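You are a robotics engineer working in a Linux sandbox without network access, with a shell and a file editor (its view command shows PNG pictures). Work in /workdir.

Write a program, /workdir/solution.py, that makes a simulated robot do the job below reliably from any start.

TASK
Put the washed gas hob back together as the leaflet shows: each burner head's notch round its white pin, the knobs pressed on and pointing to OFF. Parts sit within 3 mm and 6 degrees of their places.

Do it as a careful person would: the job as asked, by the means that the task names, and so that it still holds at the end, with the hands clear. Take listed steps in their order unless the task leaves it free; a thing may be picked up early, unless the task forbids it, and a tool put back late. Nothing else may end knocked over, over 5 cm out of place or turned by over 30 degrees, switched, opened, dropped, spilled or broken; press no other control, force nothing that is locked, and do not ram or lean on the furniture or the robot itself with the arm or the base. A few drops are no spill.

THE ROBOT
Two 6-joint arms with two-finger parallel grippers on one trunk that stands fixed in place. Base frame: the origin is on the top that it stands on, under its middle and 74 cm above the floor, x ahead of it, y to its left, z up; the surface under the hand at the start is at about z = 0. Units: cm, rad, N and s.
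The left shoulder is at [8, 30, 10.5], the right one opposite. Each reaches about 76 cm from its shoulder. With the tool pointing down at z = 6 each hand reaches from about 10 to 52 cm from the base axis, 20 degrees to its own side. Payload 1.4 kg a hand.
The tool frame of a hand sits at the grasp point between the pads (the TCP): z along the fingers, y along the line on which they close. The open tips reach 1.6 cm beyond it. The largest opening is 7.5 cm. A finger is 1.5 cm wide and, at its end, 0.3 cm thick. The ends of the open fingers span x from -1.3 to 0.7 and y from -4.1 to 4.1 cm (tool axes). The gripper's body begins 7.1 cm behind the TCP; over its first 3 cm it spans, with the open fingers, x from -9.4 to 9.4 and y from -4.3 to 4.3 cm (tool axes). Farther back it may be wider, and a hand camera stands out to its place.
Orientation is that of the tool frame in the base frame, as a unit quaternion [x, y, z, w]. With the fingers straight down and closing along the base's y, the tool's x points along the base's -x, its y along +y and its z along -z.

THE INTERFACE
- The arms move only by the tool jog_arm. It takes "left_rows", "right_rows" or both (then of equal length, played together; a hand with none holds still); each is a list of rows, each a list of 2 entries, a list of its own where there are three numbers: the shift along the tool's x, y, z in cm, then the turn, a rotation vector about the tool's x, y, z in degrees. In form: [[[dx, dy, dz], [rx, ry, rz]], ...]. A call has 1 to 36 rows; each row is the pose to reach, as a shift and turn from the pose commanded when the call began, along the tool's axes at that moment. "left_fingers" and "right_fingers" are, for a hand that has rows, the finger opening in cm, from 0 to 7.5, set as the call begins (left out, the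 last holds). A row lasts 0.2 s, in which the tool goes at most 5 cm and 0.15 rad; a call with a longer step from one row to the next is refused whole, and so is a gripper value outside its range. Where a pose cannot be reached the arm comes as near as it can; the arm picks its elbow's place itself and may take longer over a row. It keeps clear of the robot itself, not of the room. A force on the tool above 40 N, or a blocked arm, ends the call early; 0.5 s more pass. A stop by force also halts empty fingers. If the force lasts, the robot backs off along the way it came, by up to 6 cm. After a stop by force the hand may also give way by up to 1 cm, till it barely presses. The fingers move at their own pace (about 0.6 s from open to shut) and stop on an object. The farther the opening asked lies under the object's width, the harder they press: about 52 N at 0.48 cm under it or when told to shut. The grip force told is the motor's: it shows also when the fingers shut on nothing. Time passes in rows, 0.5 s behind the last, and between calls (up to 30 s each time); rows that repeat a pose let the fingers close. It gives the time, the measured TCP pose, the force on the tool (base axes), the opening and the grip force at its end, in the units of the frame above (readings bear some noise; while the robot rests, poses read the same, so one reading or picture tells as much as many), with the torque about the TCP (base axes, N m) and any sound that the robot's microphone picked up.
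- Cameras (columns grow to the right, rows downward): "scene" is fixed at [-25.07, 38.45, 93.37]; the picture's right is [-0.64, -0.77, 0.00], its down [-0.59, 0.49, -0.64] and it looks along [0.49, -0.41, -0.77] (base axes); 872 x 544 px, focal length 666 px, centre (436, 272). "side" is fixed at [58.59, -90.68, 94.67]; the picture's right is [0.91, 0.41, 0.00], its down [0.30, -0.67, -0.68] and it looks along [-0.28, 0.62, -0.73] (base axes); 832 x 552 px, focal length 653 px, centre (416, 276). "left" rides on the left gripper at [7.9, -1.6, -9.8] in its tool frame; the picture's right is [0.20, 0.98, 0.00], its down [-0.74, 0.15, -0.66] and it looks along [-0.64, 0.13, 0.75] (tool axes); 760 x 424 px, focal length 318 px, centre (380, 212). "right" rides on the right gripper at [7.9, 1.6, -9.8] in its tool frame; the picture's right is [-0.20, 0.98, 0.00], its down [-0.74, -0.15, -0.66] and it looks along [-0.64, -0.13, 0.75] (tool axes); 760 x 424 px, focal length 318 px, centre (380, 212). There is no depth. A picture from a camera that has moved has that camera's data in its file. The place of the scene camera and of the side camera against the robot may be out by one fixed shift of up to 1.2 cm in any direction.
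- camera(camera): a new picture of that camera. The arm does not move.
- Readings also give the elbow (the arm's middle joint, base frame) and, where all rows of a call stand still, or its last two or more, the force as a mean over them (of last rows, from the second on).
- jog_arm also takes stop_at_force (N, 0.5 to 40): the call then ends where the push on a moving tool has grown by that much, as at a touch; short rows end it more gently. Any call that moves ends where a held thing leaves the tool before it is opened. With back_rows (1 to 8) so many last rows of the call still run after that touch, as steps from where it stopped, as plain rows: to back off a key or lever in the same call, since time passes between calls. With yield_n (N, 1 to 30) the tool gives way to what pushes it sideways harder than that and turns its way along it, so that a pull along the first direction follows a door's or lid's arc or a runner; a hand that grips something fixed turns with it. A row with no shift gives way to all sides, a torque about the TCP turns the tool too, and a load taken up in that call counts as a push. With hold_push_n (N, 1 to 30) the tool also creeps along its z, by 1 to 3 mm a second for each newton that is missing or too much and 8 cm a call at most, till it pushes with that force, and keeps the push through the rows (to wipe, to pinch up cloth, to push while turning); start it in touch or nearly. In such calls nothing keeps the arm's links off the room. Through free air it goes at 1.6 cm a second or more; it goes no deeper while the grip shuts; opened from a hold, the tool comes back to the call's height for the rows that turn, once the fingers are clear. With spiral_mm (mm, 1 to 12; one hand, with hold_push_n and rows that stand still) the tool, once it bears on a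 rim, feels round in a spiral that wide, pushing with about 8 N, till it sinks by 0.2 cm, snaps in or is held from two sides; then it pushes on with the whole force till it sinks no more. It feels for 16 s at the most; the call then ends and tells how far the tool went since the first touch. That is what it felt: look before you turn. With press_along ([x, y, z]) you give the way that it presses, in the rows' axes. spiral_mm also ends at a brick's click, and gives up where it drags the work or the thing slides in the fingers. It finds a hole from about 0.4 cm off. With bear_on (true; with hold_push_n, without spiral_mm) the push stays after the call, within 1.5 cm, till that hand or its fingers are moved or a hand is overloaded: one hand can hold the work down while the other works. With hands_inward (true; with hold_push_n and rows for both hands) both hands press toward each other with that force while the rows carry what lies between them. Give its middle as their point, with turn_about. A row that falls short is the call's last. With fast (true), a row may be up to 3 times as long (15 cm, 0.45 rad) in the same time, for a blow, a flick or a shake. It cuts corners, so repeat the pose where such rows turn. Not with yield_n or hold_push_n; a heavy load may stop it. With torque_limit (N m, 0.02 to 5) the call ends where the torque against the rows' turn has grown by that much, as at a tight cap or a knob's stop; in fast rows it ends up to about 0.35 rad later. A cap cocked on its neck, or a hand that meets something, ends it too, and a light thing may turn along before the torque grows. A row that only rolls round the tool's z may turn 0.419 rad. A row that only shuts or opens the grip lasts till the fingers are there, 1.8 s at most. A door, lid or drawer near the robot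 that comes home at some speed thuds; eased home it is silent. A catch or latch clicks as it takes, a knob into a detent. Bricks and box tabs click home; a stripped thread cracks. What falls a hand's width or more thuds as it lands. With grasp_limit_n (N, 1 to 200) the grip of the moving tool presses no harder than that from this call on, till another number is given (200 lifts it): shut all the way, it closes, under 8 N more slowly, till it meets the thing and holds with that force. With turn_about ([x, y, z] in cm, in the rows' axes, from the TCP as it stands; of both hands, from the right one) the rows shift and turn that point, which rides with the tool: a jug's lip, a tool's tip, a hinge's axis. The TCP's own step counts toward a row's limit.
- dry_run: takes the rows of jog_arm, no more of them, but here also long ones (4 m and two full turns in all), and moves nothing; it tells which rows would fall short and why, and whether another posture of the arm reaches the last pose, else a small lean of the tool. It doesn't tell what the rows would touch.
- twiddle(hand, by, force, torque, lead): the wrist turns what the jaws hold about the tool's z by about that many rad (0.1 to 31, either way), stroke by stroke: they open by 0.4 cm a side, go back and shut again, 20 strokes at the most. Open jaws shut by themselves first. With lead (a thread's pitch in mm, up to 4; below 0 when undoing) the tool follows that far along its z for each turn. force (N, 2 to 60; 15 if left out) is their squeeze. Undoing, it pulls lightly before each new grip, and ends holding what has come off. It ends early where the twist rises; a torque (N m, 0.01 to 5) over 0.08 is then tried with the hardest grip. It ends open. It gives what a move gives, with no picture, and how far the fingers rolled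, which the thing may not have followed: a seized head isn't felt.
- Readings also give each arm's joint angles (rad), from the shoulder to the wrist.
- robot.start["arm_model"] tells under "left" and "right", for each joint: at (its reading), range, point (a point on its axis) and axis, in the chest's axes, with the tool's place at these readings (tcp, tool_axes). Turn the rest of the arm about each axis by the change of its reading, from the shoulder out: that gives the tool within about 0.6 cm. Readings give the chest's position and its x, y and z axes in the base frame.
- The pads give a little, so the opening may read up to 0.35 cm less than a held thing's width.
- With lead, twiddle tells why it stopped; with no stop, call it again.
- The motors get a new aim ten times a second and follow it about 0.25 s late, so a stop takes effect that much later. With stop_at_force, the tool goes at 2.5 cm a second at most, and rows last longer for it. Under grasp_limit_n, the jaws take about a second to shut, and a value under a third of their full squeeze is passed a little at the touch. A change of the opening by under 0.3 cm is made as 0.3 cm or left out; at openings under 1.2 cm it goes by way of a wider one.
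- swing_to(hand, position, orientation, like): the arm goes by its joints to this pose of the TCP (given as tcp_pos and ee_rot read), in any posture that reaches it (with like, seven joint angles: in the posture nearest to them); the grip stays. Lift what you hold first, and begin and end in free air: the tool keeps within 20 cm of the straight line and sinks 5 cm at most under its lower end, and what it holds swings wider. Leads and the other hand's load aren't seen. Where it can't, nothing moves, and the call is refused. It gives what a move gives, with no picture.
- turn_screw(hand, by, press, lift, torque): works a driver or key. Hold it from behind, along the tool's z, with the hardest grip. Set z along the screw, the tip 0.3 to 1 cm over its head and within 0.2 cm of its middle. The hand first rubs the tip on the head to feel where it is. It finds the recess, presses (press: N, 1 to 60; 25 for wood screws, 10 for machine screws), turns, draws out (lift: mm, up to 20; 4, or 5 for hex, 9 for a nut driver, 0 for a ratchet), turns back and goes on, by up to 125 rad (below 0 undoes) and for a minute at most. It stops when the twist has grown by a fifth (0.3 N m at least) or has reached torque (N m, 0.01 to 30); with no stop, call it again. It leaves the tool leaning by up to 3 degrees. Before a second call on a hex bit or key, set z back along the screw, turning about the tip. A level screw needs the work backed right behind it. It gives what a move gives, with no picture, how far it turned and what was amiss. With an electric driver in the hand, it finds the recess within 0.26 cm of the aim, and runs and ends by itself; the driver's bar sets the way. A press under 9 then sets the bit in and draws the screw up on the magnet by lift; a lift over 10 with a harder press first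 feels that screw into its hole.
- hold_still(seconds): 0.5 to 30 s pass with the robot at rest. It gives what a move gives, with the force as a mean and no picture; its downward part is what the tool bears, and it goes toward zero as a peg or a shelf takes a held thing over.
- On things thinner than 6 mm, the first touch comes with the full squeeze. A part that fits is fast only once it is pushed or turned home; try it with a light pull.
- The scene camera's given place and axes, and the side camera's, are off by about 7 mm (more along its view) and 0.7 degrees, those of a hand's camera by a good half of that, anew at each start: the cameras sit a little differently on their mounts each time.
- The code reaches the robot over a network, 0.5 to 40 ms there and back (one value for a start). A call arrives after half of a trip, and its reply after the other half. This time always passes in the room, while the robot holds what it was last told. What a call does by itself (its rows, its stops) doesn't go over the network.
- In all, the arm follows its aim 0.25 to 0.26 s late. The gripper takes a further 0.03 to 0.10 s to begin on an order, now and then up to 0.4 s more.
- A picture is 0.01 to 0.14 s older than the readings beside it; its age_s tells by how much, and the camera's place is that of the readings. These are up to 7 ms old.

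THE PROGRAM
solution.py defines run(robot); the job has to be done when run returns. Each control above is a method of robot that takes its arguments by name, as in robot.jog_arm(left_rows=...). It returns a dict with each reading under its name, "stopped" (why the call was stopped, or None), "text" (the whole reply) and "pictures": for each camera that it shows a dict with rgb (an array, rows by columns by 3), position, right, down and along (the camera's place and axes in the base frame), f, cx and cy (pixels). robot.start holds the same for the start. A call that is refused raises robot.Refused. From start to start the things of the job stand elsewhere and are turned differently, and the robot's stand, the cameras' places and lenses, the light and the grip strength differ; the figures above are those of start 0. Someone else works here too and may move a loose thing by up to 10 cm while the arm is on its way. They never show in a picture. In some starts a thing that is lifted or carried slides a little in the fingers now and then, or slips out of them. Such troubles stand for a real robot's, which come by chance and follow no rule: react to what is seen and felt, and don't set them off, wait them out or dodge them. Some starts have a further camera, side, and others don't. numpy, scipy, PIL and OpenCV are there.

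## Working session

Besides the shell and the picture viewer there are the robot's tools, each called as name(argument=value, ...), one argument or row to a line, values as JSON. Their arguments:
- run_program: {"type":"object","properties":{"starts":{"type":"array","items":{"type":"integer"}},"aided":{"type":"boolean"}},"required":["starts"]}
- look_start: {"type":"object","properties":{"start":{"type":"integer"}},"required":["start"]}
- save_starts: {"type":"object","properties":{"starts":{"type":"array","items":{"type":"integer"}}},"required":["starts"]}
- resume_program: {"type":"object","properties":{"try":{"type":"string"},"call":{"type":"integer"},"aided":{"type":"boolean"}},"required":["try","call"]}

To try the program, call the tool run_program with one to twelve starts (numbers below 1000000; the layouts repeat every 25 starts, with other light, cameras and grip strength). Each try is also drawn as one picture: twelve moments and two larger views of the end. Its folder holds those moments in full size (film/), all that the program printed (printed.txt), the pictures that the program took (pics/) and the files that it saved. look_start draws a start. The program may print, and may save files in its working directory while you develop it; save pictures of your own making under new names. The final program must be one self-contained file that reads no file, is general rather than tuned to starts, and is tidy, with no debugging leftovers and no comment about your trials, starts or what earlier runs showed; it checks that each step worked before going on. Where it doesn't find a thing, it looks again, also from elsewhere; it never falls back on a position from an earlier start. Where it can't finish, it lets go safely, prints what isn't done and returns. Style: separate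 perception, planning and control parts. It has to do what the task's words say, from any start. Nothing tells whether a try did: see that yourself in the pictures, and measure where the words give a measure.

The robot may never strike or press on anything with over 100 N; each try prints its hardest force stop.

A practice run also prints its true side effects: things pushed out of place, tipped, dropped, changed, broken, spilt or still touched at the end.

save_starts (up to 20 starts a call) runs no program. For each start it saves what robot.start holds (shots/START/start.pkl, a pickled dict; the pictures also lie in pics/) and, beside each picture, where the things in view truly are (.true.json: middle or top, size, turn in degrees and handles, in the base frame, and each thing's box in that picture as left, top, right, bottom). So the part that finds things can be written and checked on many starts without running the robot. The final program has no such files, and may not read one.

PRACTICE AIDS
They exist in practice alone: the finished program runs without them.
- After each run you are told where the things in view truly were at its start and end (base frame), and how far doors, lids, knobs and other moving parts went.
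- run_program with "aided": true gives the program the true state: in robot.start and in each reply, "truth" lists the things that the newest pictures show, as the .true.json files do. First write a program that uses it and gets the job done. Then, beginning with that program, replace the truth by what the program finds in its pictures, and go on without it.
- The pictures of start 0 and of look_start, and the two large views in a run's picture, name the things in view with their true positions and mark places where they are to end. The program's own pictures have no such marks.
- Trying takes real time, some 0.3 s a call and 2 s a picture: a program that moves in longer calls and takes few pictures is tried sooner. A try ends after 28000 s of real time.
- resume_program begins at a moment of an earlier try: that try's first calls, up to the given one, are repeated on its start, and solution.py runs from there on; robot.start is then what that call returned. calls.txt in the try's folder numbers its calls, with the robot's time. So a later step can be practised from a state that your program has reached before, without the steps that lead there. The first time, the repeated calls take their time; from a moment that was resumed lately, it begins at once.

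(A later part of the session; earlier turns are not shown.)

View /tmp/a.png

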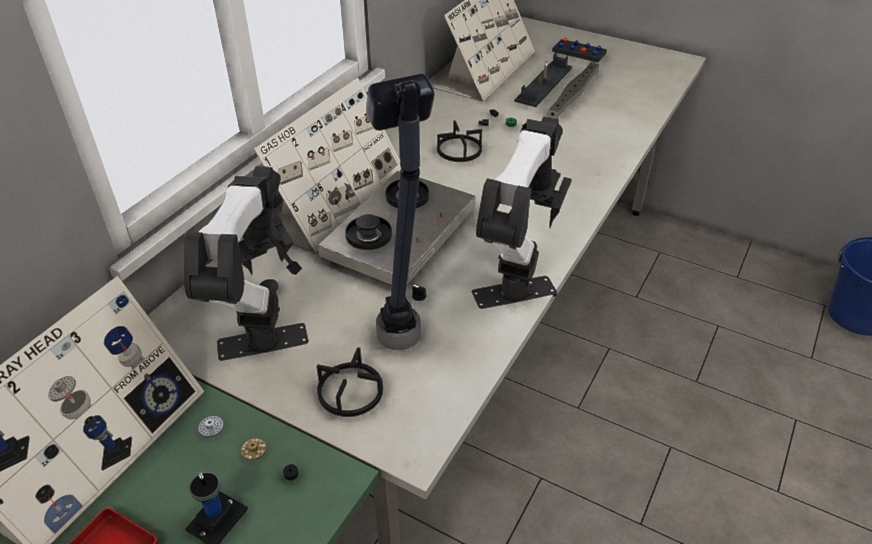

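```bash
cd /workdir/dev; ls; wc -l p*_*.py; grep -n "leaflet\|LEAFLET" p*_*.py | head -50; cat s84.py
```

```text
an1.py
an2.py
an3.py
an4.py
askew.py
bak
build.py
bundle.py
c1.py
c1b.py
c2.py
caps.pkl
caps_out0.pkl
caps_out1.pkl
cases.pkl
d1.py
d2.py
d3.py
dark_out0.pkl
dark_out1.pkl
dbg.py
dims.pkl
dims2.pkl
dims2a.pkl
drops.pkl
dv.py
e1.py
e2.py
e3.py
e4.py
e5.py
e6.py
e7.py
e70.py
e71.py
e72.py
ed.py
ex1.py
ex2.py
ex3.py
ex4.py
f1.py
finger.pkl
g1.py
g10.py
g2.py
g3.py
g4.py
g5.py
g6.py
g7.py
g8.py
g9.py
gf.py
gm.py
h1.py
h2.py
held_out0.pkl
held_out1.pkl
hobs.pkl
k1.py
k2.py
k3.py
k4.py
k5.py
k6.py
k7.py
kin.py
leaf.pkl
leaf2.pkl
lib.py
lint.py
m1.py
m2.py
mont.py
none1.pkl
none2.pkl
nopath.pkl
only.py
ov.py
p1_geom.py
p2_models.py
p3_fit.py
p4_kin.py
p5_map.py
p6_scene.py
p7_plan.py
p8_control.py
p9_job.py
py
refit.py
replay.py
rv.py
s1.py
s10.py
s11.py
s12.py
s13.py
s14.py
s15.py
s16.py
s17.py
s18.py
s19.py
s2.py
s20.py
s21.py
s22.py
s23.py
s24.py
s25.py
s26.py
s27.py
s28.py
s29.py
s3.py
s30.py
s31.py
s32.py
s33.py
s34.py
s35.py
s36.py
s37.py
s38.py
s39.py
s4.py
s40.py
s41.py
s42.py
s43.py
s44.py
s45.py
s46.py
s47.py
s48.py
s49.py
s5.py
s50.py
s51.py
s52.py
s53.py
s54.py
s55.py
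s56.py
s57.py
s58.py
s59.py
s6.py
s60.py
s61.py
s62.py
s63.py
s64.py
s7.py
s70.py
s71.py
s72.py
s73.py
s74.py
s75.py
s76.py
s77.py
s78.py
s79.py
s8.py
s80.py
s81.py
s82.py
s83.py
s84.py
s9.py
sc.pkl
sc.py
sc2.py
skew.py
slid2_out0.pkl
slid2_out1.pkl
slid_out0.pkl
slid_out1.pkl
sm
snap.py
t1.py
tl2.py
topple.py
tr
v1.py
w1.py
x1.py
x2.py
x3.py
x9.py
   246 p1_geom.py
   218 p2_models.py
   222 p3_fit.py
   162 p4_kin.py
   346 p5_map.py
   344 p6_scene.py
   494 p7_plan.py
   178 p8_control.py
   525 p9_job.py
  2735 total
p2_models.py:135:def leaflet_shape():
p2_models.py:136:    """The outline of the leaflet's slanting board. Its frame lies on the table, in the middle of the board's foot."""
p2_models.py:145:def leaflet_room(sides, x=14.3, y=0.0, yaw=0.0):
p2_models.py:146:    """The room, in the hob's frame, that is left for a leaflet on its stand. `sides` is how far it reaches each way."""
p2_models.py:201:BACKDROP = Shape([leaflet_room((-150, 150))])
p2_models.py:202:NEIGHBOURS = Shape([leaflet_room((64, 150)), leaflet_room((-150, -63)), Block.box((-17, 36), (80, 150), (-5, 15))])
p2_models.py:204:LEAFLET = leaflet_shape()
p6_scene.py:76:        self.leaflet, self.leaflet_score = Shape([leaflet_room((-35, 35))]), 0.0
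p6_scene.py:120:        return [(shape, self.hob.pose) for shape in (self.leaflet, NEIGHBOURS, WALL)]
p6_scene.py:141:    def find_leaflet(self, view):
p6_scene.py:142:        """Looks for the leaflet behind the hob. Till it is found, room is left for it wherever it may stand."""
p6_scene.py:144:        target = Target(view, LEAFLET, lambda x: foot @ flat(*x), lambda x: hiding)
p6_scene.py:148:        if best.score > max(0.82, self.leaflet_score) and best.shown > 0.8:
p6_scene.py:150:            self.leaflet, self.leaflet_score = Shape([leaflet_room((-22.5, 22.5), 15 + x, y, yaw)]), best.score
p6_scene.py:162:        """Which of these points are where a loose part can lie: on the table, but not under the hob or the leaflet."""
p9_job.py:7:    """Finds the hob, then fetches and seats the parts in the leaflet's order."""
p9_job.py:132:            if self.scene.leaflet_score < 0.88:
p9_job.py:133:                self.scene.find_leaflet(view)
p9_job.py:492:        """Goes through the leaflet's steps in their order."""
from rv import *
j,v=restore('036_start184',77); sc=j.scene; part=sc.parts(CAPS['small'])[0]; seats=STEPS[4]
print('hob',twist(sc.hob.pose)[:3],'leaflet',sc.leaflet.solids[0].corners)
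print([(p.kind.name,p.pose[:3,3],p.merit) for p in sc.loose])
for h in j.hands:
    a=Ratings(sc,h,part,part.pose,PICK_RISE); b=Ratings.at_seat(sc,h,part,seats[0])
    print(h.side,'here',a.able.sum(),a.least(),'seat',b.able.sum(),b.least(),'both',(a.able&b.able).sum())
r=Run('036_start184')
for p in (76,77):
    jj,vv=restore('036_start184',p); sc.views.append(vv)
print('spots',list(free_spots(sc,part.kind,j.hands,part.pose[:3,3],part)))
print([(g.hand.side,g.goal[:2,3],c) for g,c in plan_relays(sc,part,seats,[])])
sc.is_bare=lambda *a: True
print('spots',list(free_spots(sc,part.kind,j.hands,part.pose[:3,3],part)))
print([(g.hand.side,g.goal[:2,3],c) for g,c in plan_relays(sc,part,seats,[])])
crops([r.view(76)[0].rgb.astype(np.uint8)],cols=1)
```

```bash
cd /workdir/dev; sed -n 125,218p p2_models.py; sed -n 1,344p p6_scene.py
```

```text
        for a in shape.slots:
            T = flat(0, 0, 0, a)
            shape.line((radius - 0.3, s * 0.08, HEAD_TOP), (radius - 0.05, s * 0.08, HEAD_TOP), 1, (0, s, 0), "slot", T)
            shape.line((radius, s * 0.08, HEAD_TOP - 0.55), (radius, s * 0.08, HEAD_TOP - 0.2), 1, (0, s, 0), "slot", T)
        shape.line((radius - 0.85, 0, HEAD_TOP), (radius - 0.05, 0, HEAD_TOP), 4, tag="notch",
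                   T=flat(0, 0, 0, s * notch))
    shape.line((radius - 0.9, -0.3, HEAD_TOP), (radius - 0.9, 0.3, HEAD_TOP), 4, tag="notch")
    return shape


def leaflet_shape():
    """The outline of the leaflet's slanting board. Its frame lies on the table, in the middle of the board's foot."""
    x, y, z = 15.2, 21.0, 26.3
    shape = Shape([Block([(u, v, w - depth) for u, w in ((0, 0), (x, z)) for v in (y, -y) for depth in (0, 1)])])
    shape.line((x, -y, z), (x, y, z), 24)
    for s in (1, -1):
        shape.line((0, s * y, 0), (x, s * y, z), 30, (0, -s, 0))
    return shape


def leaflet_room(sides, x=14.3, y=0.0, yaw=0.0):
    """The room, in the hob's frame, that is left for a leaflet on its stand. `sides` is how far it reaches each way."""
    corners = [(u, side, z) for side in sides for u, z in ((-1.8, 0), (21.7, 0), (21.7, 27), (14.7, 27))]
    return Block(apply(flat(x, y, -HOB_TOP, yaw), corners))


def finger_shape(sign):
    """One finger of a shut gripper, in the tool's frame."""
    shape = Shape(dark=True)
    levels = [np.array([(x, sign * y, z) for x in (back, front) for y in (inner, outer)])
              for z, back, front, inner, outer in FINGER_LEVELS]
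    for lower, upper in zip(levels, levels[1:]):
        shape.solids.append(Block(np.r_[lower, upper]))
        for a, b in zip(lower, upper):
            shape.line(a, b, 12)
    for i, j in ((0, 1), (2, 3), (0, 2), (1, 3)):
        shape.line(levels[0][i], levels[0][j], 2)
    shape.solids.append(Block.box((-8, 0.85), (sign * 0.2, sign * 2.5), (-9, -5.2)))
    return shape


class Kind:
    """A kind of thing. `period` is the turn after which it is the same again (0 if it is round).

    `circles` are what it is first spotted by: (radius, z of the near half, z of the far half, bright side).
    `face` is a circle (radius, z) on its top, where its colour is read.
    `topples` are the tilts, in degrees, at which it may come to lie after a fall.
    `seated_shape` stands for it in the hand and on the hob, where a glossy part may outshine what is behind it.
    """

    def __init__(self, name, shape, height, period, weight, circles, face, topples=(), seated_shape=None):
        self.name, self.family, self.shape, self.weight = name, name.split()[-1], shape, weight
        self.radius, self.height, self.period, self.circles, self.face = circles[0][0], height, period, circles, face
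        self.topples, self.waist, self.seated_shape = topples, np.mean(circles[0][1:3]) * UP, seated_shape or shape

    def lying(self, R):
        """The pose in which it is turned by R and touches the ground, with its waist above the origin."""
        return pose((*-(R @ self.waist)[:2], -(self.shape.samples[:, :3] @ R[2]).min()), R)


def head_kind(size, weight, radius, recess, *details):
    return Kind(size + " burner head", head_shape(radius, recess, *details), HEAD_TOP, 2 * np.pi, weight,
                [(radius, HEAD_BOTTOM, HEAD_TOP, 1), (recess, HEAD_TOP, HEAD_TOP, 1)],
                (recess + 0.4, HEAD_TOP), (37, 90, 180))


def cap_kind(size, weight, radius, spigot):
    return Kind(size + " burner cap", cap_shape(radius, spigot, dark=True), 1.5, 0, weight,
                [(radius, CAP_BOTTOM - 0.2, CAP_RIM, 1)], (radius - 0.6, CAP_RIM), (90, 180),
                cap_shape(radius, spigot, dark=False))


FINGERS = {sign: finger_shape(sign) for sign in (1, -1)}
PALM = Shape([Block.box((-9, 0.8), (-6.5, 6.5), (-12, -6.5))])
MAST = Shape([Tube(5.0, 0, 5), Rod((0, 0, 5), (-1, 0, 10), 3.6), Rod((-1, 0, 8), (-16, 0, 57), 2.2),
              Rod((-16, 0, 57), (-15, 0, 70), 2.4), Rod((-13, -4, 69), (-13, 4, 69), 4.8)])
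BACKDROP = Shape([leaflet_room((-150, 150))])
NEIGHBOURS = Shape([leaflet_room((64, 150)), leaflet_room((-150, -63)), Block.box((-17, 36), (80, 150), (-5, 15))])
WALL = Shape([Block.box((WALL_AT, 60), (-150, 150), (-5, 90)), Block.box((WALL_AT - 2.3, 60), (-150, 150), (9, 13))])
LEAFLET = leaflet_shape()
HOB = Kind("hob", hob_shape(), CUP_TOP, 2 * np.pi, 0, [(FLANGE, 0, FLANGE_TOP, 1)], (2.5, FLANGE_TOP))
RING = Kind("spill ring", ring_shape(), RING_TOP, 0, 1.1, [(5.9, 0, 1.7, 1), (3.16, 0.28, 0, -1)], (4.5, 0.28))
SUPPORT = Kind("pan support", support_shape(), 6.15, np.pi / 2, 4.7, [(6.9, 0, 1.1, 1), (6.1, 1.1, 0, -1)], (6.5, 0.6))
KNOB = Kind("knob", knob_shape(), KNOB_TOP, 2 * np.pi, 0.2, [(1.75, 0, KNOB_BASE, 1)], (1.2, KNOB_BASE), (92, 127, 180))
HEADS = {"large": head_kind("large", 1.2, 2.9, 1.638, 1.35, rad(11.9), rad(28.9)),
         "small": head_kind("small", 0.7, 2.3, 1.035, 0.75, rad(17.25), rad(33.7))}
CAPS = {"large": cap_kind("large", 1.6, 2.9, 1.5), "small": cap_kind("small", 0.9, 2.3, 0.9)}
CAP_PLACES = {CAPS[size]: flat(*at, CAP_SEAT) for size, at in BURNERS.items()}
ROUND_TAGS = ("outline", "rim", "skirt", "lip", "floor", "recess", "dot", "spigot")
TURNED_TAGS = ("prong", "bar", "mark", "slot", "notch")
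TOPPLED = rad(25)
KINDS = [RING, *HEADS.values(), *CAPS.values(), SUPPORT, KNOB]


class HandView(View):
    """A picture of a hand's camera, which is placed by the arm's joints."""

    def __init__(self, picture, hand):
        super().__init__(picture)
        self.owner, self.wobble = hand.side, np.r_[[0.1] * 3, [rad(0.3)] * 3]
        self.arm, self.q, self.mount, self.opening = hand.nominal, hand.q, hand.mount, hand.opening

    def place(self, errors):
        return self.arm.erring(errors).tool(self.q) @ self.mount

    def fingers(self, mount):
        return [(shape, inv(mount) @ pose((0, sign * self.opening / 2, 0))) for sign, shape in FINGERS.items()]


def fit_mount(views):
    """Where a hand's camera truly sits in the tool's frame, from the fingers' outlines; None if they don't show."""
    told = views[0].mount

    def target(view, k):
        return Target(view.pinned(told), view.fingers(told)[k][0], lambda x: view.fingers(told @ from_twist(x))[k][1])

    targets = [target(view, k) for view in views for k in (0, 1)]
    for each in targets:
        each.view.blockers = []
    fits = [Fit(targets, [0.4] * 3 + [rad(0.3)] * 3, (*start, 0, 0, 0, 0), (10, 6, 3, 2, 2))
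            for start in itertools.product((-0.4, 0, 0.4), repeat=2)]
    best = max(fits, key=lambda fit: fit.score)
    return told @ from_twist(best.x) if best.score > 0.6 else None


def measure(view, kind, expected, across, angle, hiding=()):
    """Fits a part that is about at `expected` in the camera's frame, give or take these spreads.

    Its surroundings hide the same pieces of it wherever the fit takes it, so that it gains nothing by sinking.
    """
    pinned, hiding = view.pinned(inv(expected)), [(shape, inv(expected) @ T) for shape, T in hiding]
    turned = np.diff(kind.shape.slots[:2]) * (0, 1, -1) if kind.family == "head" else [0]
    parts = [Thing(Estimate(), kind).seated().guess(flat(0, 0, 0, yaw), across, angle, across, angle) for yaw in turned]
    return max((Sighting(pinned, part, around=[(shape, inv(part.pose) @ T) for shape, T in hiding]) for part in parts),
               key=Sighting.merit)


def measure_seated(view, kind, expected, hiding):
    """Fits a part that should sit in its seat; None if it doesn't show. It takes clear signs to find it askew."""
    snug = measure(view, kind, expected, 0.08, rad(1.2), hiding)
    free = measure(view, kind, expected, 0.4, rad(6), hiding)
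    best = free if free.outdoes(snug) else snug
    shows = best.merit() > 0.62 if kind.family == "cap" else best.score > 0.4  # a bare head has much a cap's outline
    return best if shows else None


def plausible(sighting, least=0.66):
    """Whether what was fitted looks like that kind of part, in outline and in colour."""
    kind, tone = sighting.thing.kind, sighting.tone()
    sharp, upright = sighting.resolution >= SHARP, tilt_of(sighting.pose) < TOPPLED
    if kind.family == "head":
        low, high = 0.42 if upright and not sharp else 0.28, 1.5
    else:
        low, high = 0, 0.85 if sharp or kind is RING else 0.55
    unmarked = kind is KNOB and upright and sighting.agreement("mark") < 0.3
    mirroring, score = kind.family == "cap" and sharp and not upright, sighting.score
    if sighting.thing.astray:
        score = min(score, sighting.support() + (0.15 if mirroring else 0.03))
    return (score > least and sighting.shown > 0.4 and low < tone.mean() < high and tone.max() < 1.4 * tone.min()
            and not unmarked)


class Scene:
    """All that is known of the table: the hob, the parts that lie about and the parts that are in place."""

    def __init__(self):
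        self.estimate, self.hands = Estimate(), {}
        self.hob, self.loose, self.placed, self.views = None, [], [], []
        self.doubts, self.fallen = [], set()
        self.leaflet, self.leaflet_score = Shape([leaflet_room((-35, 35))]), 0.0

    def add_hand(self, hand):
        self.hands[hand.side] = hand
        self.estimate.enter(hand.side, Arm.USUAL_ERRORS, Arm.ERROR_SPREADS)

    def arm(self, hand):
        return hand.nominal.erring(self.estimate.of(hand.side))

    def camera(self, view):
        return view.place(self.estimate.of(view.owner))

    def view(self, name, picture):
        """A view of a camera's picture that knows what the robot itself hides in it."""
        if name in self.hands:
            view = HandView(picture, self.hands[name])
            view.blockers = view.fingers(view.mount) + [(PALM, inv(view.mount))]
        else:
            view = View(picture)
            view.owner = name
            if not len(self.estimate.index(name)):
                self.estimate.enter(name, np.zeros(6), [0.9, 0.9, 1.1] + [rad(0.6)] * 3)
        world = inv(self.camera(view))
        view.blockers += [(MAST, world)]
        view.blockers += [(self.arm(hand).body(hand.q, whole=side != name), world) for side, hand in self.hands.items()]
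        return view

    def keep(self, view):
        """Keeps a view, to tell later where the table is bare."""
        view.layers.clear()
        self.views = self.views[-24:] + [view]

    def assembly(self):
        """The shapes of the hob and of what is in place on it, with their poses."""
        return [(shape, self.hob.pose @ T) for shape, T in [(HOB.shape, np.eye(4)), *self.placed]] if self.hob else []

    def things(self, without=None, doubtful=True):
        """The shapes on the table with their poses."""
        things = [(part.shape, part.pose) for part in self.loose
                  if part is not without and (doubtful or not part.doubtful)]
        return things + ([] if without is self.hob else self.assembly())

    def surroundings(self):
        """The shapes of the tall things behind and beside the hob, with their poses."""
        return [(shape, self.hob.pose) for shape in (self.leaflet, NEIGHBOURS, WALL)]

    def hiding(self, view, without=None):
        """What may hide something in a view, with poses in the camera's frame."""
        world, hand = inv(self.camera(view)), self.hands.get(view.owner)
        things = [(shape, world @ T) for shape, T in self.things(without, doubtful=False)]
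        if hand and hand.load and without is not hand:
            things.append((hand.load.shape, inv(view.mount) @ hand.held))
        return things

    def find_hob(self, view):
        """Searches a whole view for the hob, and keeps it if it fits well."""
        for T in Plan(view, self.camera(view), 0.4).hobs():
            hob = Thing(self.estimate, HOB).guess(T, 3.0, rad(4))
            sighting = Sighting(view, hob, start=None if view.owner in self.hands else T)
            if sighting.score > 0.68 and sighting.shown > 0.4 and sighting.agreement("cup") > 0.6:
                sighting.accept()
                self.hob = hob
                return
            self.estimate.forget(hob)

    def find_leaflet(self, view):
        """Looks for the leaflet behind the hob. Till it is found, room is left for it wherever it may stand."""
        foot, hiding = inv(self.camera(view)) @ self.hob.pose @ flat(15, 0, -HOB_TOP), self.hiding(view)
        target = Target(view, LEAFLET, lambda x: foot @ flat(*x), lambda x: hiding)
        fits = [Fit([target], (2, 10, 0.3, rad(3)), (x, y, 0.2, rad(yaw)), (9, 6, 4, 3, 2, 2))
                for x in (-1.2, 0.8) for y in range(-14, 15, 2) for yaw in (-2, 2)]
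        best = max(fits, key=lambda fit: fit.score)
        if best.score > max(0.82, self.leaflet_score) and best.shown > 0.8:
            x, y, _, yaw = best.x
            self.leaflet, self.leaflet_score = Shape([leaflet_room((-22.5, 22.5), 15 + x, y, yaw)]), best.score

    def sight_hob(self, view, hiding=()):
        """Finds the hob in a view, learning from it how that camera errs. None if it doesn't show well."""
        sighting = Sighting(view, self.hob, self.placed, hiding=self.hiding(view, self.hob) + list(hiding))
        least, count = (0.45, 25) if sighting.doubt < 0.5 else (0.58, 36)
        if sighting.score < max(least, count / (sighting.fit.count + 1)) or sighting.surprise > 7:
            return None
        sighting.accept()
        return sighting

    def on_table(self, points):
        """Which of these points are where a loose part can lie: on the table, but not under the hob or the leaflet."""
        x, y, _ = apply(inv(self.hob.pose), points).T
        beside_hob = (x < -HOB_HALF[0] - 1) | (np.abs(y) > HOB_HALF[1] + 1)
        return beside_hob & (x > TABLE_FRONT) & (x < WALL_AT - 1) & (np.abs(y) < TABLE_SIDE + 10)

    def search(self, view, kinds):
        """Looks for parts of these kinds all over the table in a view, and adds them to the loose ones."""
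        camera = self.camera(view)
        plan, hiding = Plan(view, camera, 0.25), [(shape, inv(camera) @ T) for shape, T in self.assembly()]
        for kind in kinds if plan.grid.size else ():
            peaks = plan.peaks(plan.circles(kind.circles, kind.shape.dark), 0.55, 40)
            spots = np.array([(*at, kind.height / 2) for _, at in peaks]).reshape(-1, 3)
            for at in spots[self.on_table(spots) & view.in_sight(apply(inv(camera), spots), hiding)][:5]:
                part = Thing(self.estimate, kind)
                sighting = examine(view, part, flat(*at[:2]), hiding)
                self.estimate.forget(part)
                if plausible(sighting):
                    self._note(part, sighting)

    def search_astray(self, view, kind, near):
        """Looks for a part that may lie anyhow, on the table or on the hob, within two hands' widths of a place."""
        camera, hiding, perch = self.camera(view), self.hiding(view), self.perch(view, kind)
        if perch is not None:
            return self.add(kind, perch, astray=True)
        spots = np.array([(x, y, z) for x in range(-20, 21, 5) for y in range(-20, 21, 5) for z in (0, 5, 7.5)
                          if np.hypot(x, y) < 23]) + (*near[:2], 0)
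        outside = (np.abs(apply(inv(self.hob.pose), spots)[:, :2]) - HOB_HALF).max(1)
        usable = np.where(spots[:, 2] > 0, outside < 1, self.on_table(spots) | (np.abs(outside) <= 1))
        usable &= view.in_sight(apply(inv(camera), spots + UP))
        poses = [shifted(T, spot) for spot, askew in zip(spots[usable], outside[usable] < 2 * kind.radius)
                 for T in fallen_poses(kind, askew)]
        tried = [T[:3, 3] for shape, T in self.things(doubtful=False) if shape is kind.shape] * 4
        fresh = (T for T in likely_poses(view, camera, kind, poses, 3.6)
                 if sum(norm(T[:3, 3] - at) < 2.5 for at in tried) < 4)
        for T in itertools.islice(fresh, 16):
            tried.append(T[:3, 3])
            part = Thing(self.estimate, kind, astray=True)
            sighting = examine(view, part, T, hiding)
            self.estimate.forget(part)
            if plausible(sighting, 0.6) and self.rests(kind, sighting.pose) and self.is_solid(view, sighting):
                self._note(part, sighting, 0.06 * np.exp(-np.square(norm(T[:2, 3] - near[:2]) / 12)))

    def rests(self, kind, T):
        """Whether a part at T would lie on something, within nothing, and no more askew than it can."""
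        points = apply(T, kind.shape.samples[:, :3])
        things = self.things(doubtful=False)
        gap = min(shape.distance(place, points).min() for shape, place in things)
        twins = [place for shape, place in things if shape is kind.shape and norm((place - T)[:3, 3]) < 1.5]
        behind = min(shape.distance(place, points).min() for shape, place in self.surroundings())
        steady = gap < 1.5 or np.abs(tilt_of(T) - rad([0, *kind.topples])).min() < rad(12)
        return (-1.2 < min(gap, points[:, 2].min()) < 2.2 and behind > -1.5 and steady and not twins
                and apply(inv(self.hob.pose), T[:3, 3])[0] > TABLE_FRONT)

    def is_solid(self, view, sighting):
        """Whether a find has no burner going through it, and hides the known edges that are behind it."""
        kind, agreement = sighting.thing.kind, []
        things = [(shape, inv(self.camera(view)) @ T) for shape, T in self.assembly()]
        *at, z = apply(inv(things[0][1]) @ sighting.seen, kind.waist)
        top = CUP_TOP if kind.family == "head" else CAP_SEAT + CAP_BOTTOM
        if kind.radius < 5 and z < top - 0.1 and norm(np.subtract(list(BURNERS.values()), at)).min() < 2:
            return False
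        for shape, seen in things:
            edges = Edges(view, shape, seen, [other for other in things if other[1] is not seen]).measure(2)
            hidden = kind.shape.entry(sighting.seen, np.zeros(3), apply(seen, edges.points), 0.25) < 1.02
            agreement += edges.agreement()[hidden].tolist()
        return sum(agreement) < 0.4 * (len(agreement) + 6)

    def perch(self, view, kind, without=None):
        """The pose of a cap that is seen to lie on its head, or None. The dark ring hides it from a wider search."""
        if kind not in CAP_PLACES:
            return None
        expected = inv(self.camera(view)) @ self.hob.pose @ CAP_PLACES[kind]
        if view.f < SHARP * expected[2, 3] or not view.in_sight(expected[None, :3, 3])[0]:
            return None
        sighting = measure_seated(view, kind, expected, self.hiding(view, without))
        if sighting and sighting.shown > 0.6 and self.is_solid(view, sighting):
            return self.camera(view) @ sighting.seen
        return None

    def _note(self, part, sighting, bonus=0.0):
        """Keeps a find, unless a better one has its place."""
        T = sighting.pose
        part.merit = sighting.score * min(1, sighting.shown / 0.8) ** 0.5 - 0.5 / sighting.resolution + bonus
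        part.merit -= 0.06 * sum(kind is part.kind and norm(T[:3, 3] - at) < 4 for kind, at in self.doubts)
        part.astray = part.astray and not part.lies_flat(T)
        rivals = [other for other in self.loose
                  if norm((other.pose - T)[:2, 3]) < 0.7 * (other.kind.radius + part.kind.radius)]
        if all(part.merit > other.merit for other in rivals):
            for other in rivals:
                self.remove(other)
            self.loose.append(part.near(T, 1.0))

    def add(self, kind, T, astray=False):
        """Notes a part that the robot itself has left at T."""
        part = Thing(self.estimate, kind, astray).near(T, 1.0)
        part.merit = 1.0
        self.loose.append(part)
        return part

    def remove(self, part):
        self.loose.remove(part)
        self.estimate.forget(part)

    def dismiss(self, part):
        """Drops a find that wasn't borne out. The same find counts for less the next time."""
        self.doubts.append((part.kind, part.pose[:3, 3]))
        self.remove(part)

    def parts(self, kind, merit=0.0):
        """The finds of a kind, the surest first, but before them any big one that lies on the hob."""
        return sorted((part for part in self.loose if part.kind is kind and part.merit > merit),
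                      key=lambda part: -part.merit - (kind.radius > 5 and part.pose[2, 3] > HOB_TOP - 1))

    def sight_part(self, view, part):
        """Finds a loose part from close by, where it was or near it. None if it isn't there."""
        if part.astray and not part.examined and self.sight_hob(view):
            perch = self.perch(view, part.kind, part)
            if perch is not None:
                part.seated().guess(perch, 0.1, height=0.1, tilt=rad(1.5)).examined = True
        hiding, before = self.hiding(view, part), part.pose
        sighting = Sighting(view, part, hiding=hiding) if part.examined else None
        if not (sighting and sighting.score > (0.55 if sighting.shown > 0.3 else 0.72) and sighting.surprise < 4.5):
            part.near(before, 1.0)
            rough = max((Sighting(view, part, hiding=hiding, tags=tags) for tags in (ROUND_TAGS, None)),
                        key=Sighting.merit)
            sighting = examine(view, part, self._likeliest(view, part, rough.pose, hiding), hiding)
            if part.astray and part.lies_flat(sighting.pose):
                part.astray = False
                sighting = examine(view, part, sighting.pose, hiding)
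            least = 0.74 if part.astray and part.kind is KNOB else 0.6
            if not plausible(sighting, least) or part.astray and not self.is_solid(view, sighting):
                part.near(before, 1.0)
                return None
        sighting.accept()
        part.merit = max(part.merit, sighting.score)
        part.examined |= sighting.resolution >= (SHARP if part.kind.radius < 5 else 0.7 * SHARP)
        return sighting

    def _likeliest(self, view, part, T, hiding):
        """The pose T, unless a part of this kind has had a fall and this one turns out to lie in another way."""
        kind = part.kind
        if kind not in self.fallen or not kind.topples:
            return T
        part.astray, (x, y, z) = True, apply(T, kind.waist)
        poses = [shifted(each, (x, y, z - 1 if z > 4 else 0)) for each in fallen_poses(kind, False)]
        options = [T, poses[0], poses[-1]] + likely_poses(view, self.camera(view), kind, poses[1:-1], 1.5)[:4]
        return max((examine(view, part, option, hiding) for option in options), key=Sighting.merit).pose

    def sight_load(self, view):
        """The pose in the tool's frame of the part that the view's hand holds, or None if it isn't there."""
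        hand = self.hands[view.owner]
        expected, hiding = inv(view.mount) @ hand.held, self.hiding(view, hand)
        sighting = measure(view, hand.load, expected, 0.15, rad(2.5), hiding)
        for across, angle in ((0.4, rad(4)), (0.5, rad(12))):  # it may have slid
            if sighting.score < 0.85:
                wider = measure(view, hand.load, expected, across, angle, hiding)
                sighting = wider if wider.outdoes(sighting) else sighting
        return view.mount @ sighting.seen if sighting.score > 0.38 else None

    def sight_turn(self, view, kind, place):
        """By how much a head under its cap is turned from its place on the hob; None if its slots don't show."""
        hob = self.sight_hob(view)
        if hob is None:
            return None
        world = inv(hob.seen @ place)
        around = [(shape, world @ T) for shape, T in self.hiding(view) if shape is not kind.shape]
        head = Thing(Estimate(), kind).guess(np.eye(4), 0.1, rad(3), 0.05, rad(1))
        best = max((Sighting(view.pinned(world), head, around=around, start=flat(0, 0, 0, rad(yaw)))
                    for yaw in (0, -5, 5)), key=lambda each: each.agreement("slot") - abs(yaw_of(each.pose)))
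        return yaw_of(best.pose) if best.agreement("slot") > 0.5 else None

    def is_bare(self, at, radius):
        """Whether one of the views of the table shows it bare all over this circle."""
        grid = np.stack(np.meshgrid(*[np.arange(-radius, radius, 0.4)] * 2, [0.0]), -1)[:, :, 0]
        within = norm(grid) < radius
        for view in self.views:
            points = apply(inv(self.camera(view)), grid + (*at[:2], 0))
            if view.in_sight(points[within]).mean() > 0.97 and view.f / points[..., 2].max() > 3:
                colours = np.log(view.read(view.pixels(points), view.rgb) + 30)
                detail = cv2.GaussianBlur(colours, (0, 0), 0.8) - cv2.GaussianBlur(colours, (0, 0), 3)
                if np.abs(detail[within]).max() < 0.1 and np.ptp(np.median(colours[within], axis=0)) < 0.35:
                    return True
        return False
```

```bash
cd /workdir/dev; sed -n 1,222p p3_fit.py; cat rv.py
```

```text
# ======================================================================================
# Perception: fitting shapes to pictures
# ======================================================================================

SHARP = 11  # pixels to the cm from which fine details, such as a head's notch and slots, can be told apart


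class View:
    """One picture. Poses called `seen` are in its camera's frame (right, down, along)."""

    BORDER = 90

    def __init__(self, picture):
        self.owner, self.wobble = None, np.r_[[0.02] * 3, [rad(0.03)] * 3]
        self.rgb = np.ascontiguousarray(picture["rgb"], np.uint8)
        self.grey = self.rgb[..., 1:3].mean(2, dtype=np.float32)
        self.f = float(picture["f"])
        self.centre = np.array([picture["cx"], picture["cy"]], float) - 0.5
        axes = np.c_[picture["right"], picture["down"], picture["along"]]
        self.told = pose(picture["position"], Rotation.from_matrix(axes).as_matrix())
        self.size = np.array(self.grey.shape[::-1])
        self.blockers, self.layers = [], {}

    def place(self, errors):
        """The camera's pose, given the errors of its owner."""
        return self.told @ from_twist(errors) if len(errors) else self.told

    def pinned(self, camera):
        """The same view, with its camera's pose taken as known."""
        view = View.__new__(View)
        view.__dict__.update(self.__dict__, owner=None, told=camera, wobble=np.full(6, 1e-4))
        return view

    def pixels(self, points):
        return self.f * points[..., :2] / np.maximum(points[..., 2:], 1e-3) + self.centre

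    def rays(self, pixels):
        return np.c_[(pixels - self.centre) / self.f, np.ones(len(pixels))]

    def inside(self, pixels, margin=2):
        return np.all((pixels > margin) & (pixels < self.size - 1 - margin), axis=-1)

    def read(self, pixels, image=None):
        grid = np.asarray(pixels, np.float32).reshape(len(pixels), -1, 2)
        image = self.grey if image is None else image
        values = cv2.remap(image, grid, None, cv2.INTER_LINEAR, borderMode=cv2.BORDER_REPLICATE)
        return values.reshape(pixels.shape[:-1] + image.shape[2:]).astype(np.float32)

    def layer(self, sector):
        """A bordered map of the edges that get brighter towards one of 16 directions; from 16 on, of either sign."""
        if sector not in self.layers:
            smooth, level = cv2.GaussianBlur(self.grey, (0, 0), 1.0), cv2.blur(self.grey, (9, 9)) + 30
            gx, gy = (cv2.Sobel(smooth, cv2.CV_32F, *d, ksize=3) / (4 * level) for d in ((1, 0), (0, 1)))
            size = np.hypot(gx, gy) + 1e-6
            facing = (gx * np.cos(sector * np.pi / 8) + gy * np.sin(sector * np.pi / 8)) / size
            layer = (np.abs(facing) if sector >= 16 else np.maximum(facing, 0)) ** 8 * np.minimum(size / 0.12, 1)
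            layer = cv2.dilate(layer.astype(np.float32), cv2.getStructuringElement(cv2.MORPH_ELLIPSE, (5, 5)))
            self.layers[sector] = np.pad((255 * cv2.GaussianBlur(layer, (0, 0), 1.25)).astype(np.uint8), self.BORDER)
        return self.layers[sector]

    def in_sight(self, points, others=()):
        """Which of these points are in the picture and hidden by nothing that is known."""
        clear = (points[:, 2] > 1) & self.inside(self.pixels(points))
        for shape, seen in list(self.blockers) + list(others):
            if clear.any():
                clear[clear] = shape.entry(seen, np.zeros(3), points[clear]) > 0.999
        return clear


class Edges:
    """The edge samples of a shape that a view should show.

    Of a dark shape only the outline counts, and from close by its "rim", its "spigot" and an inner wall's "lip" and
    "floor". From close by, a "rounded" edge counts only as an outline, and a "skirt" may be brighter than its shadow.
    """

    def __init__(self, view, shape, seen, others=(), tags=None):
        rows = shape.edges(inv(seen)[:3, 3])
        index = np.arange(len(rows))
        if tags is not None:
            index = index[np.isin(rows[:, 9], shape.numbers(tags))]
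        points = apply(seen, rows[index, :3])
        index = index[shape.entry(seen, np.zeros(3), points) > 0.999]
        self.view, self.shape = view, shape
        self._take(rows, index, seen)
        if len(index):
            covered = [np.isfinite(shape.entry(seen, np.zeros(3), view.rays(self.at + s * self.normal), 0.0))
                       for s in (-2.0, 2.0)]
            outward = covered[0].astype(int) - covered[1]
            sharp = view.f >= SHARP * apply(seen, self.points)[:, 2]
            if shape.dark:
                sign = np.where(self.sign == 0, outward, self.sign)
                bright = sign * self.turned * ~(sharp & self.tagged("skirt"))
                rows[index, 6:9] = bright[:, None] * np.cross(rows[index, 3:6], self.sight)
                facing = (unit(self.points[:, :2]) * self.sight[:, :2]).sum(1)
                wall = sharp & (facing > 0.1) & ((facing < 0.55) | self.tagged("floor"))
                outline = (sign != 0) | sharp & self.tagged("rim", "spigot")
                index = index[np.where(self.tagged("lip", "floor"), wall, outline)]
            else:
                index = index[(outward != 0) | ~(sharp & self.tagged("rounded"))]
            self._take(rows, index, seen)
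        self.total = len(index)
        points = apply(seen, self.points)
        clear = view.in_sight(points, others)
        for s in (-2.5, 2.5):
            beside = view.rays(self.at + s * self.normal) * points[:, 2:]
            clear &= view.in_sight(beside, others)
        self._take(rows, index[clear], seen)

    def _take(self, rows, index, seen):
        self.index, self.points, self.tag = index, rows[index, :3], rows[index, 9].astype(int)
        tangents, bright = rows[index, 3:6], rows[index, 6:9]
        self.at = self.project(seen)
        along = unit(self.view.pixels(apply(seen, self.points + 0.01 * tangents)) - self.at)
        self.normal = np.c_[along[:, 1], -along[:, 0]]
        self.sight = unit(self.points - inv(seen)[:3, 3])

        def side(direction):
            moved = self.view.pixels(apply(seen, self.points + 0.01 * direction)) - self.at
            return np.sign((moved * self.normal).sum(1).round(6))

        self.sign, self.turned = side(bright), side(np.cross(tangents, self.sight))

    def tagged(self, *tags):
        return np.isin(self.tag, self.shape.numbers(tags))

    def project(self, seen):
        return self.view.pixels(apply(seen, self.points))

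    def measure(self, reach):
        """Finds for each sample the likeliest edge within `reach` pixels along its normal."""
        count = len(self.at)
        self.found, self.strength = self.at.copy(), np.zeros(count)
        if not count:
            return self
        steps = np.arange(-reach - 1.5, reach + 1.6, 0.5)
        tangent = np.c_[-self.normal[:, 1], self.normal[:, 0]]
        line = self.at[:, None] + steps[:, None] * self.normal[:, None]
        profile = sum(self.view.read(line + s * tangent[:, None]) for s in (-1.2, -0.4, 0.4, 1.2)) / 4
        low, high, steps = profile[:, :-4], profile[:, 4:], steps[2:-2]
        slope = (high - low + profile[:, 3:-1] - profile[:, 1:-3]) / 2
        level = (high + low).mean(1, keepdims=True) / 2 + 30
        slope = np.where(self.sign[:, None] == 0, np.abs(slope), slope * self.sign[:, None]) / level
        left, mid, right = slope[:, :-2], slope[:, 1:-1], slope[:, 2:]
        peak = (mid >= left) & (mid > right) & (mid > 0.02)
        merit = peak * np.sqrt(np.abs(mid)) * np.exp(-0.5 * (steps[1:-1] / reach) ** 2)
        row, best = np.arange(count), merit.argmax(1)
        a, b, c = left[row, best], mid[row, best], right[row, best]
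        offset = steps[1:-1][best] + 0.25 * np.clip((a - c) / (a - 2 * b + c - 1e-9), -1, 1)
        self.found = self.at + offset[:, None] * self.normal
        self.strength = peak[row, best] * np.clip(b / 0.12, 0, 1)
        return self

    def misfit(self, seen):
        return ((self.project(seen) - self.found) * self.normal).sum(1)

    def agreement(self, tolerance=1.0):
        """Per sample, from 0 to 1: how well an edge lies where it should."""
        error = ((self.at - self.found) * self.normal).sum(1)
        return self.strength * np.exp(-0.5 * (error / tolerance) ** 2)


class Target:
    """A shape in a view, whose pose there is a function of the unknowns of a fit."""

    def __init__(self, view, shape, seen, others=None, tags=None):
        self.view, self.shape, self.seen, self.tags = view, shape, seen, tags
        self.others = others or (lambda x: ())

    def edges(self, x):
        return Edges(self.view, self.shape, self.seen(x), self.others(x), self.tags)


class Fit:
    """Adjusts unknowns, each zero give or take its `spread`, till the targets' edges lie on the pictures'."""

    NOISE = 0.7

    def __init__(self, targets, spread, start=None, reaches=(6, 4, 3, 2, 2)):
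        prior = np.diag(1 / np.asarray(spread, float) ** 2)
        x = np.zeros(len(prior)) if start is None else np.array(start, float)
        info = prior
        for reach in reaches:
            edges = [target.edges(x).measure(reach) for target in targets]
            for scale in (reach / 2, reach / 3, reach / 4):
                info, pull = prior.copy(), prior @ x
                for target, e in zip(targets, edges):
                    error = e.misfit(target.seen(x))
                    slopes = np.array([e.misfit(target.seen(x + h)) - error for h in 1e-4 * np.eye(len(x))]) / 1e-4
                    weight = e.strength / (1 + (error / scale) ** 2) ** 2 / max(self.NOISE, reach / 3) ** 2
                    info += (slopes * weight) @ slopes.T
                    pull += (slopes * weight) @ error
                x = x - np.linalg.solve(info, pull)
        self.x, self.covariance = x, np.linalg.inv(info)
        self.edges = [target.edges(x).measure(2) for target in targets]
        agreement = np.concatenate([e.agreement() for e in self.edges])
        self.count = len(agreement)
        self.shown = self.count / max(1, sum(e.total for e in self.edges))
        faint = np.concatenate([e.shape.dark & (e.sign == 0) for e in self.edges])
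        self.score = agreement.sum() / (np.where(faint, agreement, 1).sum() + 3)

    def merit(self):
        return self.score - 0.002 * self.x @ self.x


def best_shift(edges, reach):
    """The shift in the picture, of up to `reach` pixels, that lays the most samples on edges like theirs.

    Gives the shift and the share of the samples that it lays well.
    """
    view, reach = edges[0].view, min(int(reach), View.BORDER)
    at, normal, sign = (np.concatenate([getattr(e, name) for e in edges]) for name in ("at", "normal", "sign"))
    heading = np.arctan2(normal[:, 1], normal[:, 0]) + np.pi * (sign < 0)
    sectors = np.round(heading / (np.pi / 8)).astype(int) % np.where(sign == 0, 8, 16) + 16 * (sign == 0)
    v, u = np.mgrid[-reach:reach + 1, -reach:reach + 1]
    total = np.zeros(u.shape, np.float32)
    for sector, (left, top) in zip(sectors, np.round(at).astype(int) + View.BORDER - reach):
        total += view.layer(sector)[top:top + len(u), left:left + len(u)]
    best = (total * (1 - 0.15 * (u * u + v * v) / reach ** 2)).argmax()
    return np.array([u.flat[best], v.flat[best]], float), total.flat[best] / 255 / (len(at) + 3)


from lib import *
KN={k.name:k for k in KINDS}
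class Run:
    def __init__(s,name):
        s.dir=f"/workdir/runs/{name}"; s.log,s.snaps=pickle.load(open(s.dir+'/log.pkl','rb'))
        s.files=[f for f in sorted(glob.glob(s.dir+'/pics/*.png'),key=lambda f:int(os.path.basename(f).split('_')[0])) if not os.path.basename(f).startswith('000')]
        s.files=s.files[len(s.files)-len(s.snaps):]
    def view(s,p):
        sn=s.snaps[p-1]; v=View(loadpic(s.files[p-1])); h=sn['hand']
        if h: v.mount=h['mount']; v.blockers=[(shape,inv(h['mount'])@pose((0,sign*h['opening']/2,0))) for sign,shape in FINGERS.items()]+[(PALM,inv(h['mount']))]
        return v,sn
    def draw(s,p,extra=(),k=2,gamma=.7,hob=True):
        v,sn=s.view(p); h=sn['hand']; W=inv(sn['camera']); items=list(extra)
        if h and h['load']: items.append((KN[h['load']].shape,inv(h['mount'])@h['held']))
        if hob and p<len(s.snaps) and sn['hob'] is not None:
            items+=[(HOB.shape,W@sn['hob'])]+[(KN[n].shape,W@sn['hob']@T) for n,T in sn['placed']]
        return overlay(v,[Edges(v,sh,T,[i for i in items if i[0] is not sh or i[1] is not T]).measure(2) for sh,T in items],k,gamma=gamma)
if __name__=='__main__':
    r=Run(sys.argv[1]); mode=sys.argv[2]; ps=list(map(int,sys.argv[3:]))
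    if mode=='raw': crops([r.view(p)[0].rgb.astype(np.uint8)[::-1,::-1] for p in ps],cols=2)
    else: crops([r.draw(p,hob=mode=='hob')[::-1,::-1] for p in ps],cols=1)
class _Robot:
    class Refused(Exception): pass
def restore(name,p):
    """The job as it was when picture p had just been taken, and that view."""
    r=Run(name); snaps=pickle.load(open(r.dir+'/snaps.pkl','rb')) if os.path.exists(r.dir+'/snaps.pkl') else r.snaps
    sn=snaps[p-1]; S=sn['state']; rob=_Robot(); rob.start=start(int(name.split('start')[1])%25); j=Job(rob); sc=j.scene; things=[]
    for t in S['things']:
        T=Thing(sc.estimate,KN.get(t['kind'],HOB)); vars(T).update({k:v for k,v in t.items() if k!='kind'}); things.append(T)
    sc.hob,sc.loose=things[0],things[1:]; sc.estimate.mean=S['mean'].copy(); sc.estimate.covariance=S['cov'].copy()
    sc.estimate.owners=[o if isinstance(o,str) else things[o] if o>=0 else None for o in S['owners']]
    for s in sc.hands:
        if len(sc.estimate.index(s))==9:
            E=sc.estimate; E.mean=np.r_[E.mean,0,0]; E.covariance=block_diag(E.covariance,np.eye(2)*float(os.environ.get('TILT',1e-5))**2); E.owners+=[s,s]
    if 'leaflet' in S: sc.leaflet=Shape([Block(S['leaflet'])])
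    sc.placed=[(KN[n].shape,T) for n,T in sn['placed']]
    for s,h in S['hands'].items():
        H=sc.hands[s]; vars(H).update(h); H.load=KN.get(h['load'])
        if h['hold']: H.hold=Hold.__new__(Hold); vars(H.hold).update(h['hold'])
    j.open_seats=[s for s in j.open_seats if s.name in S['open']]; j.busy=sc.hands.get(S['busy']); j.truth=sn['truth']
    return j,sc.view(sn['name'],loadpic(r.files[p-1]))
def show(v,*sightings,k=1,flip=True):
    im=overlay(v,[e for s in sightings for e in s.fit.edges],k,gamma=.7); return im[::-1,::-1] if flip else im
```

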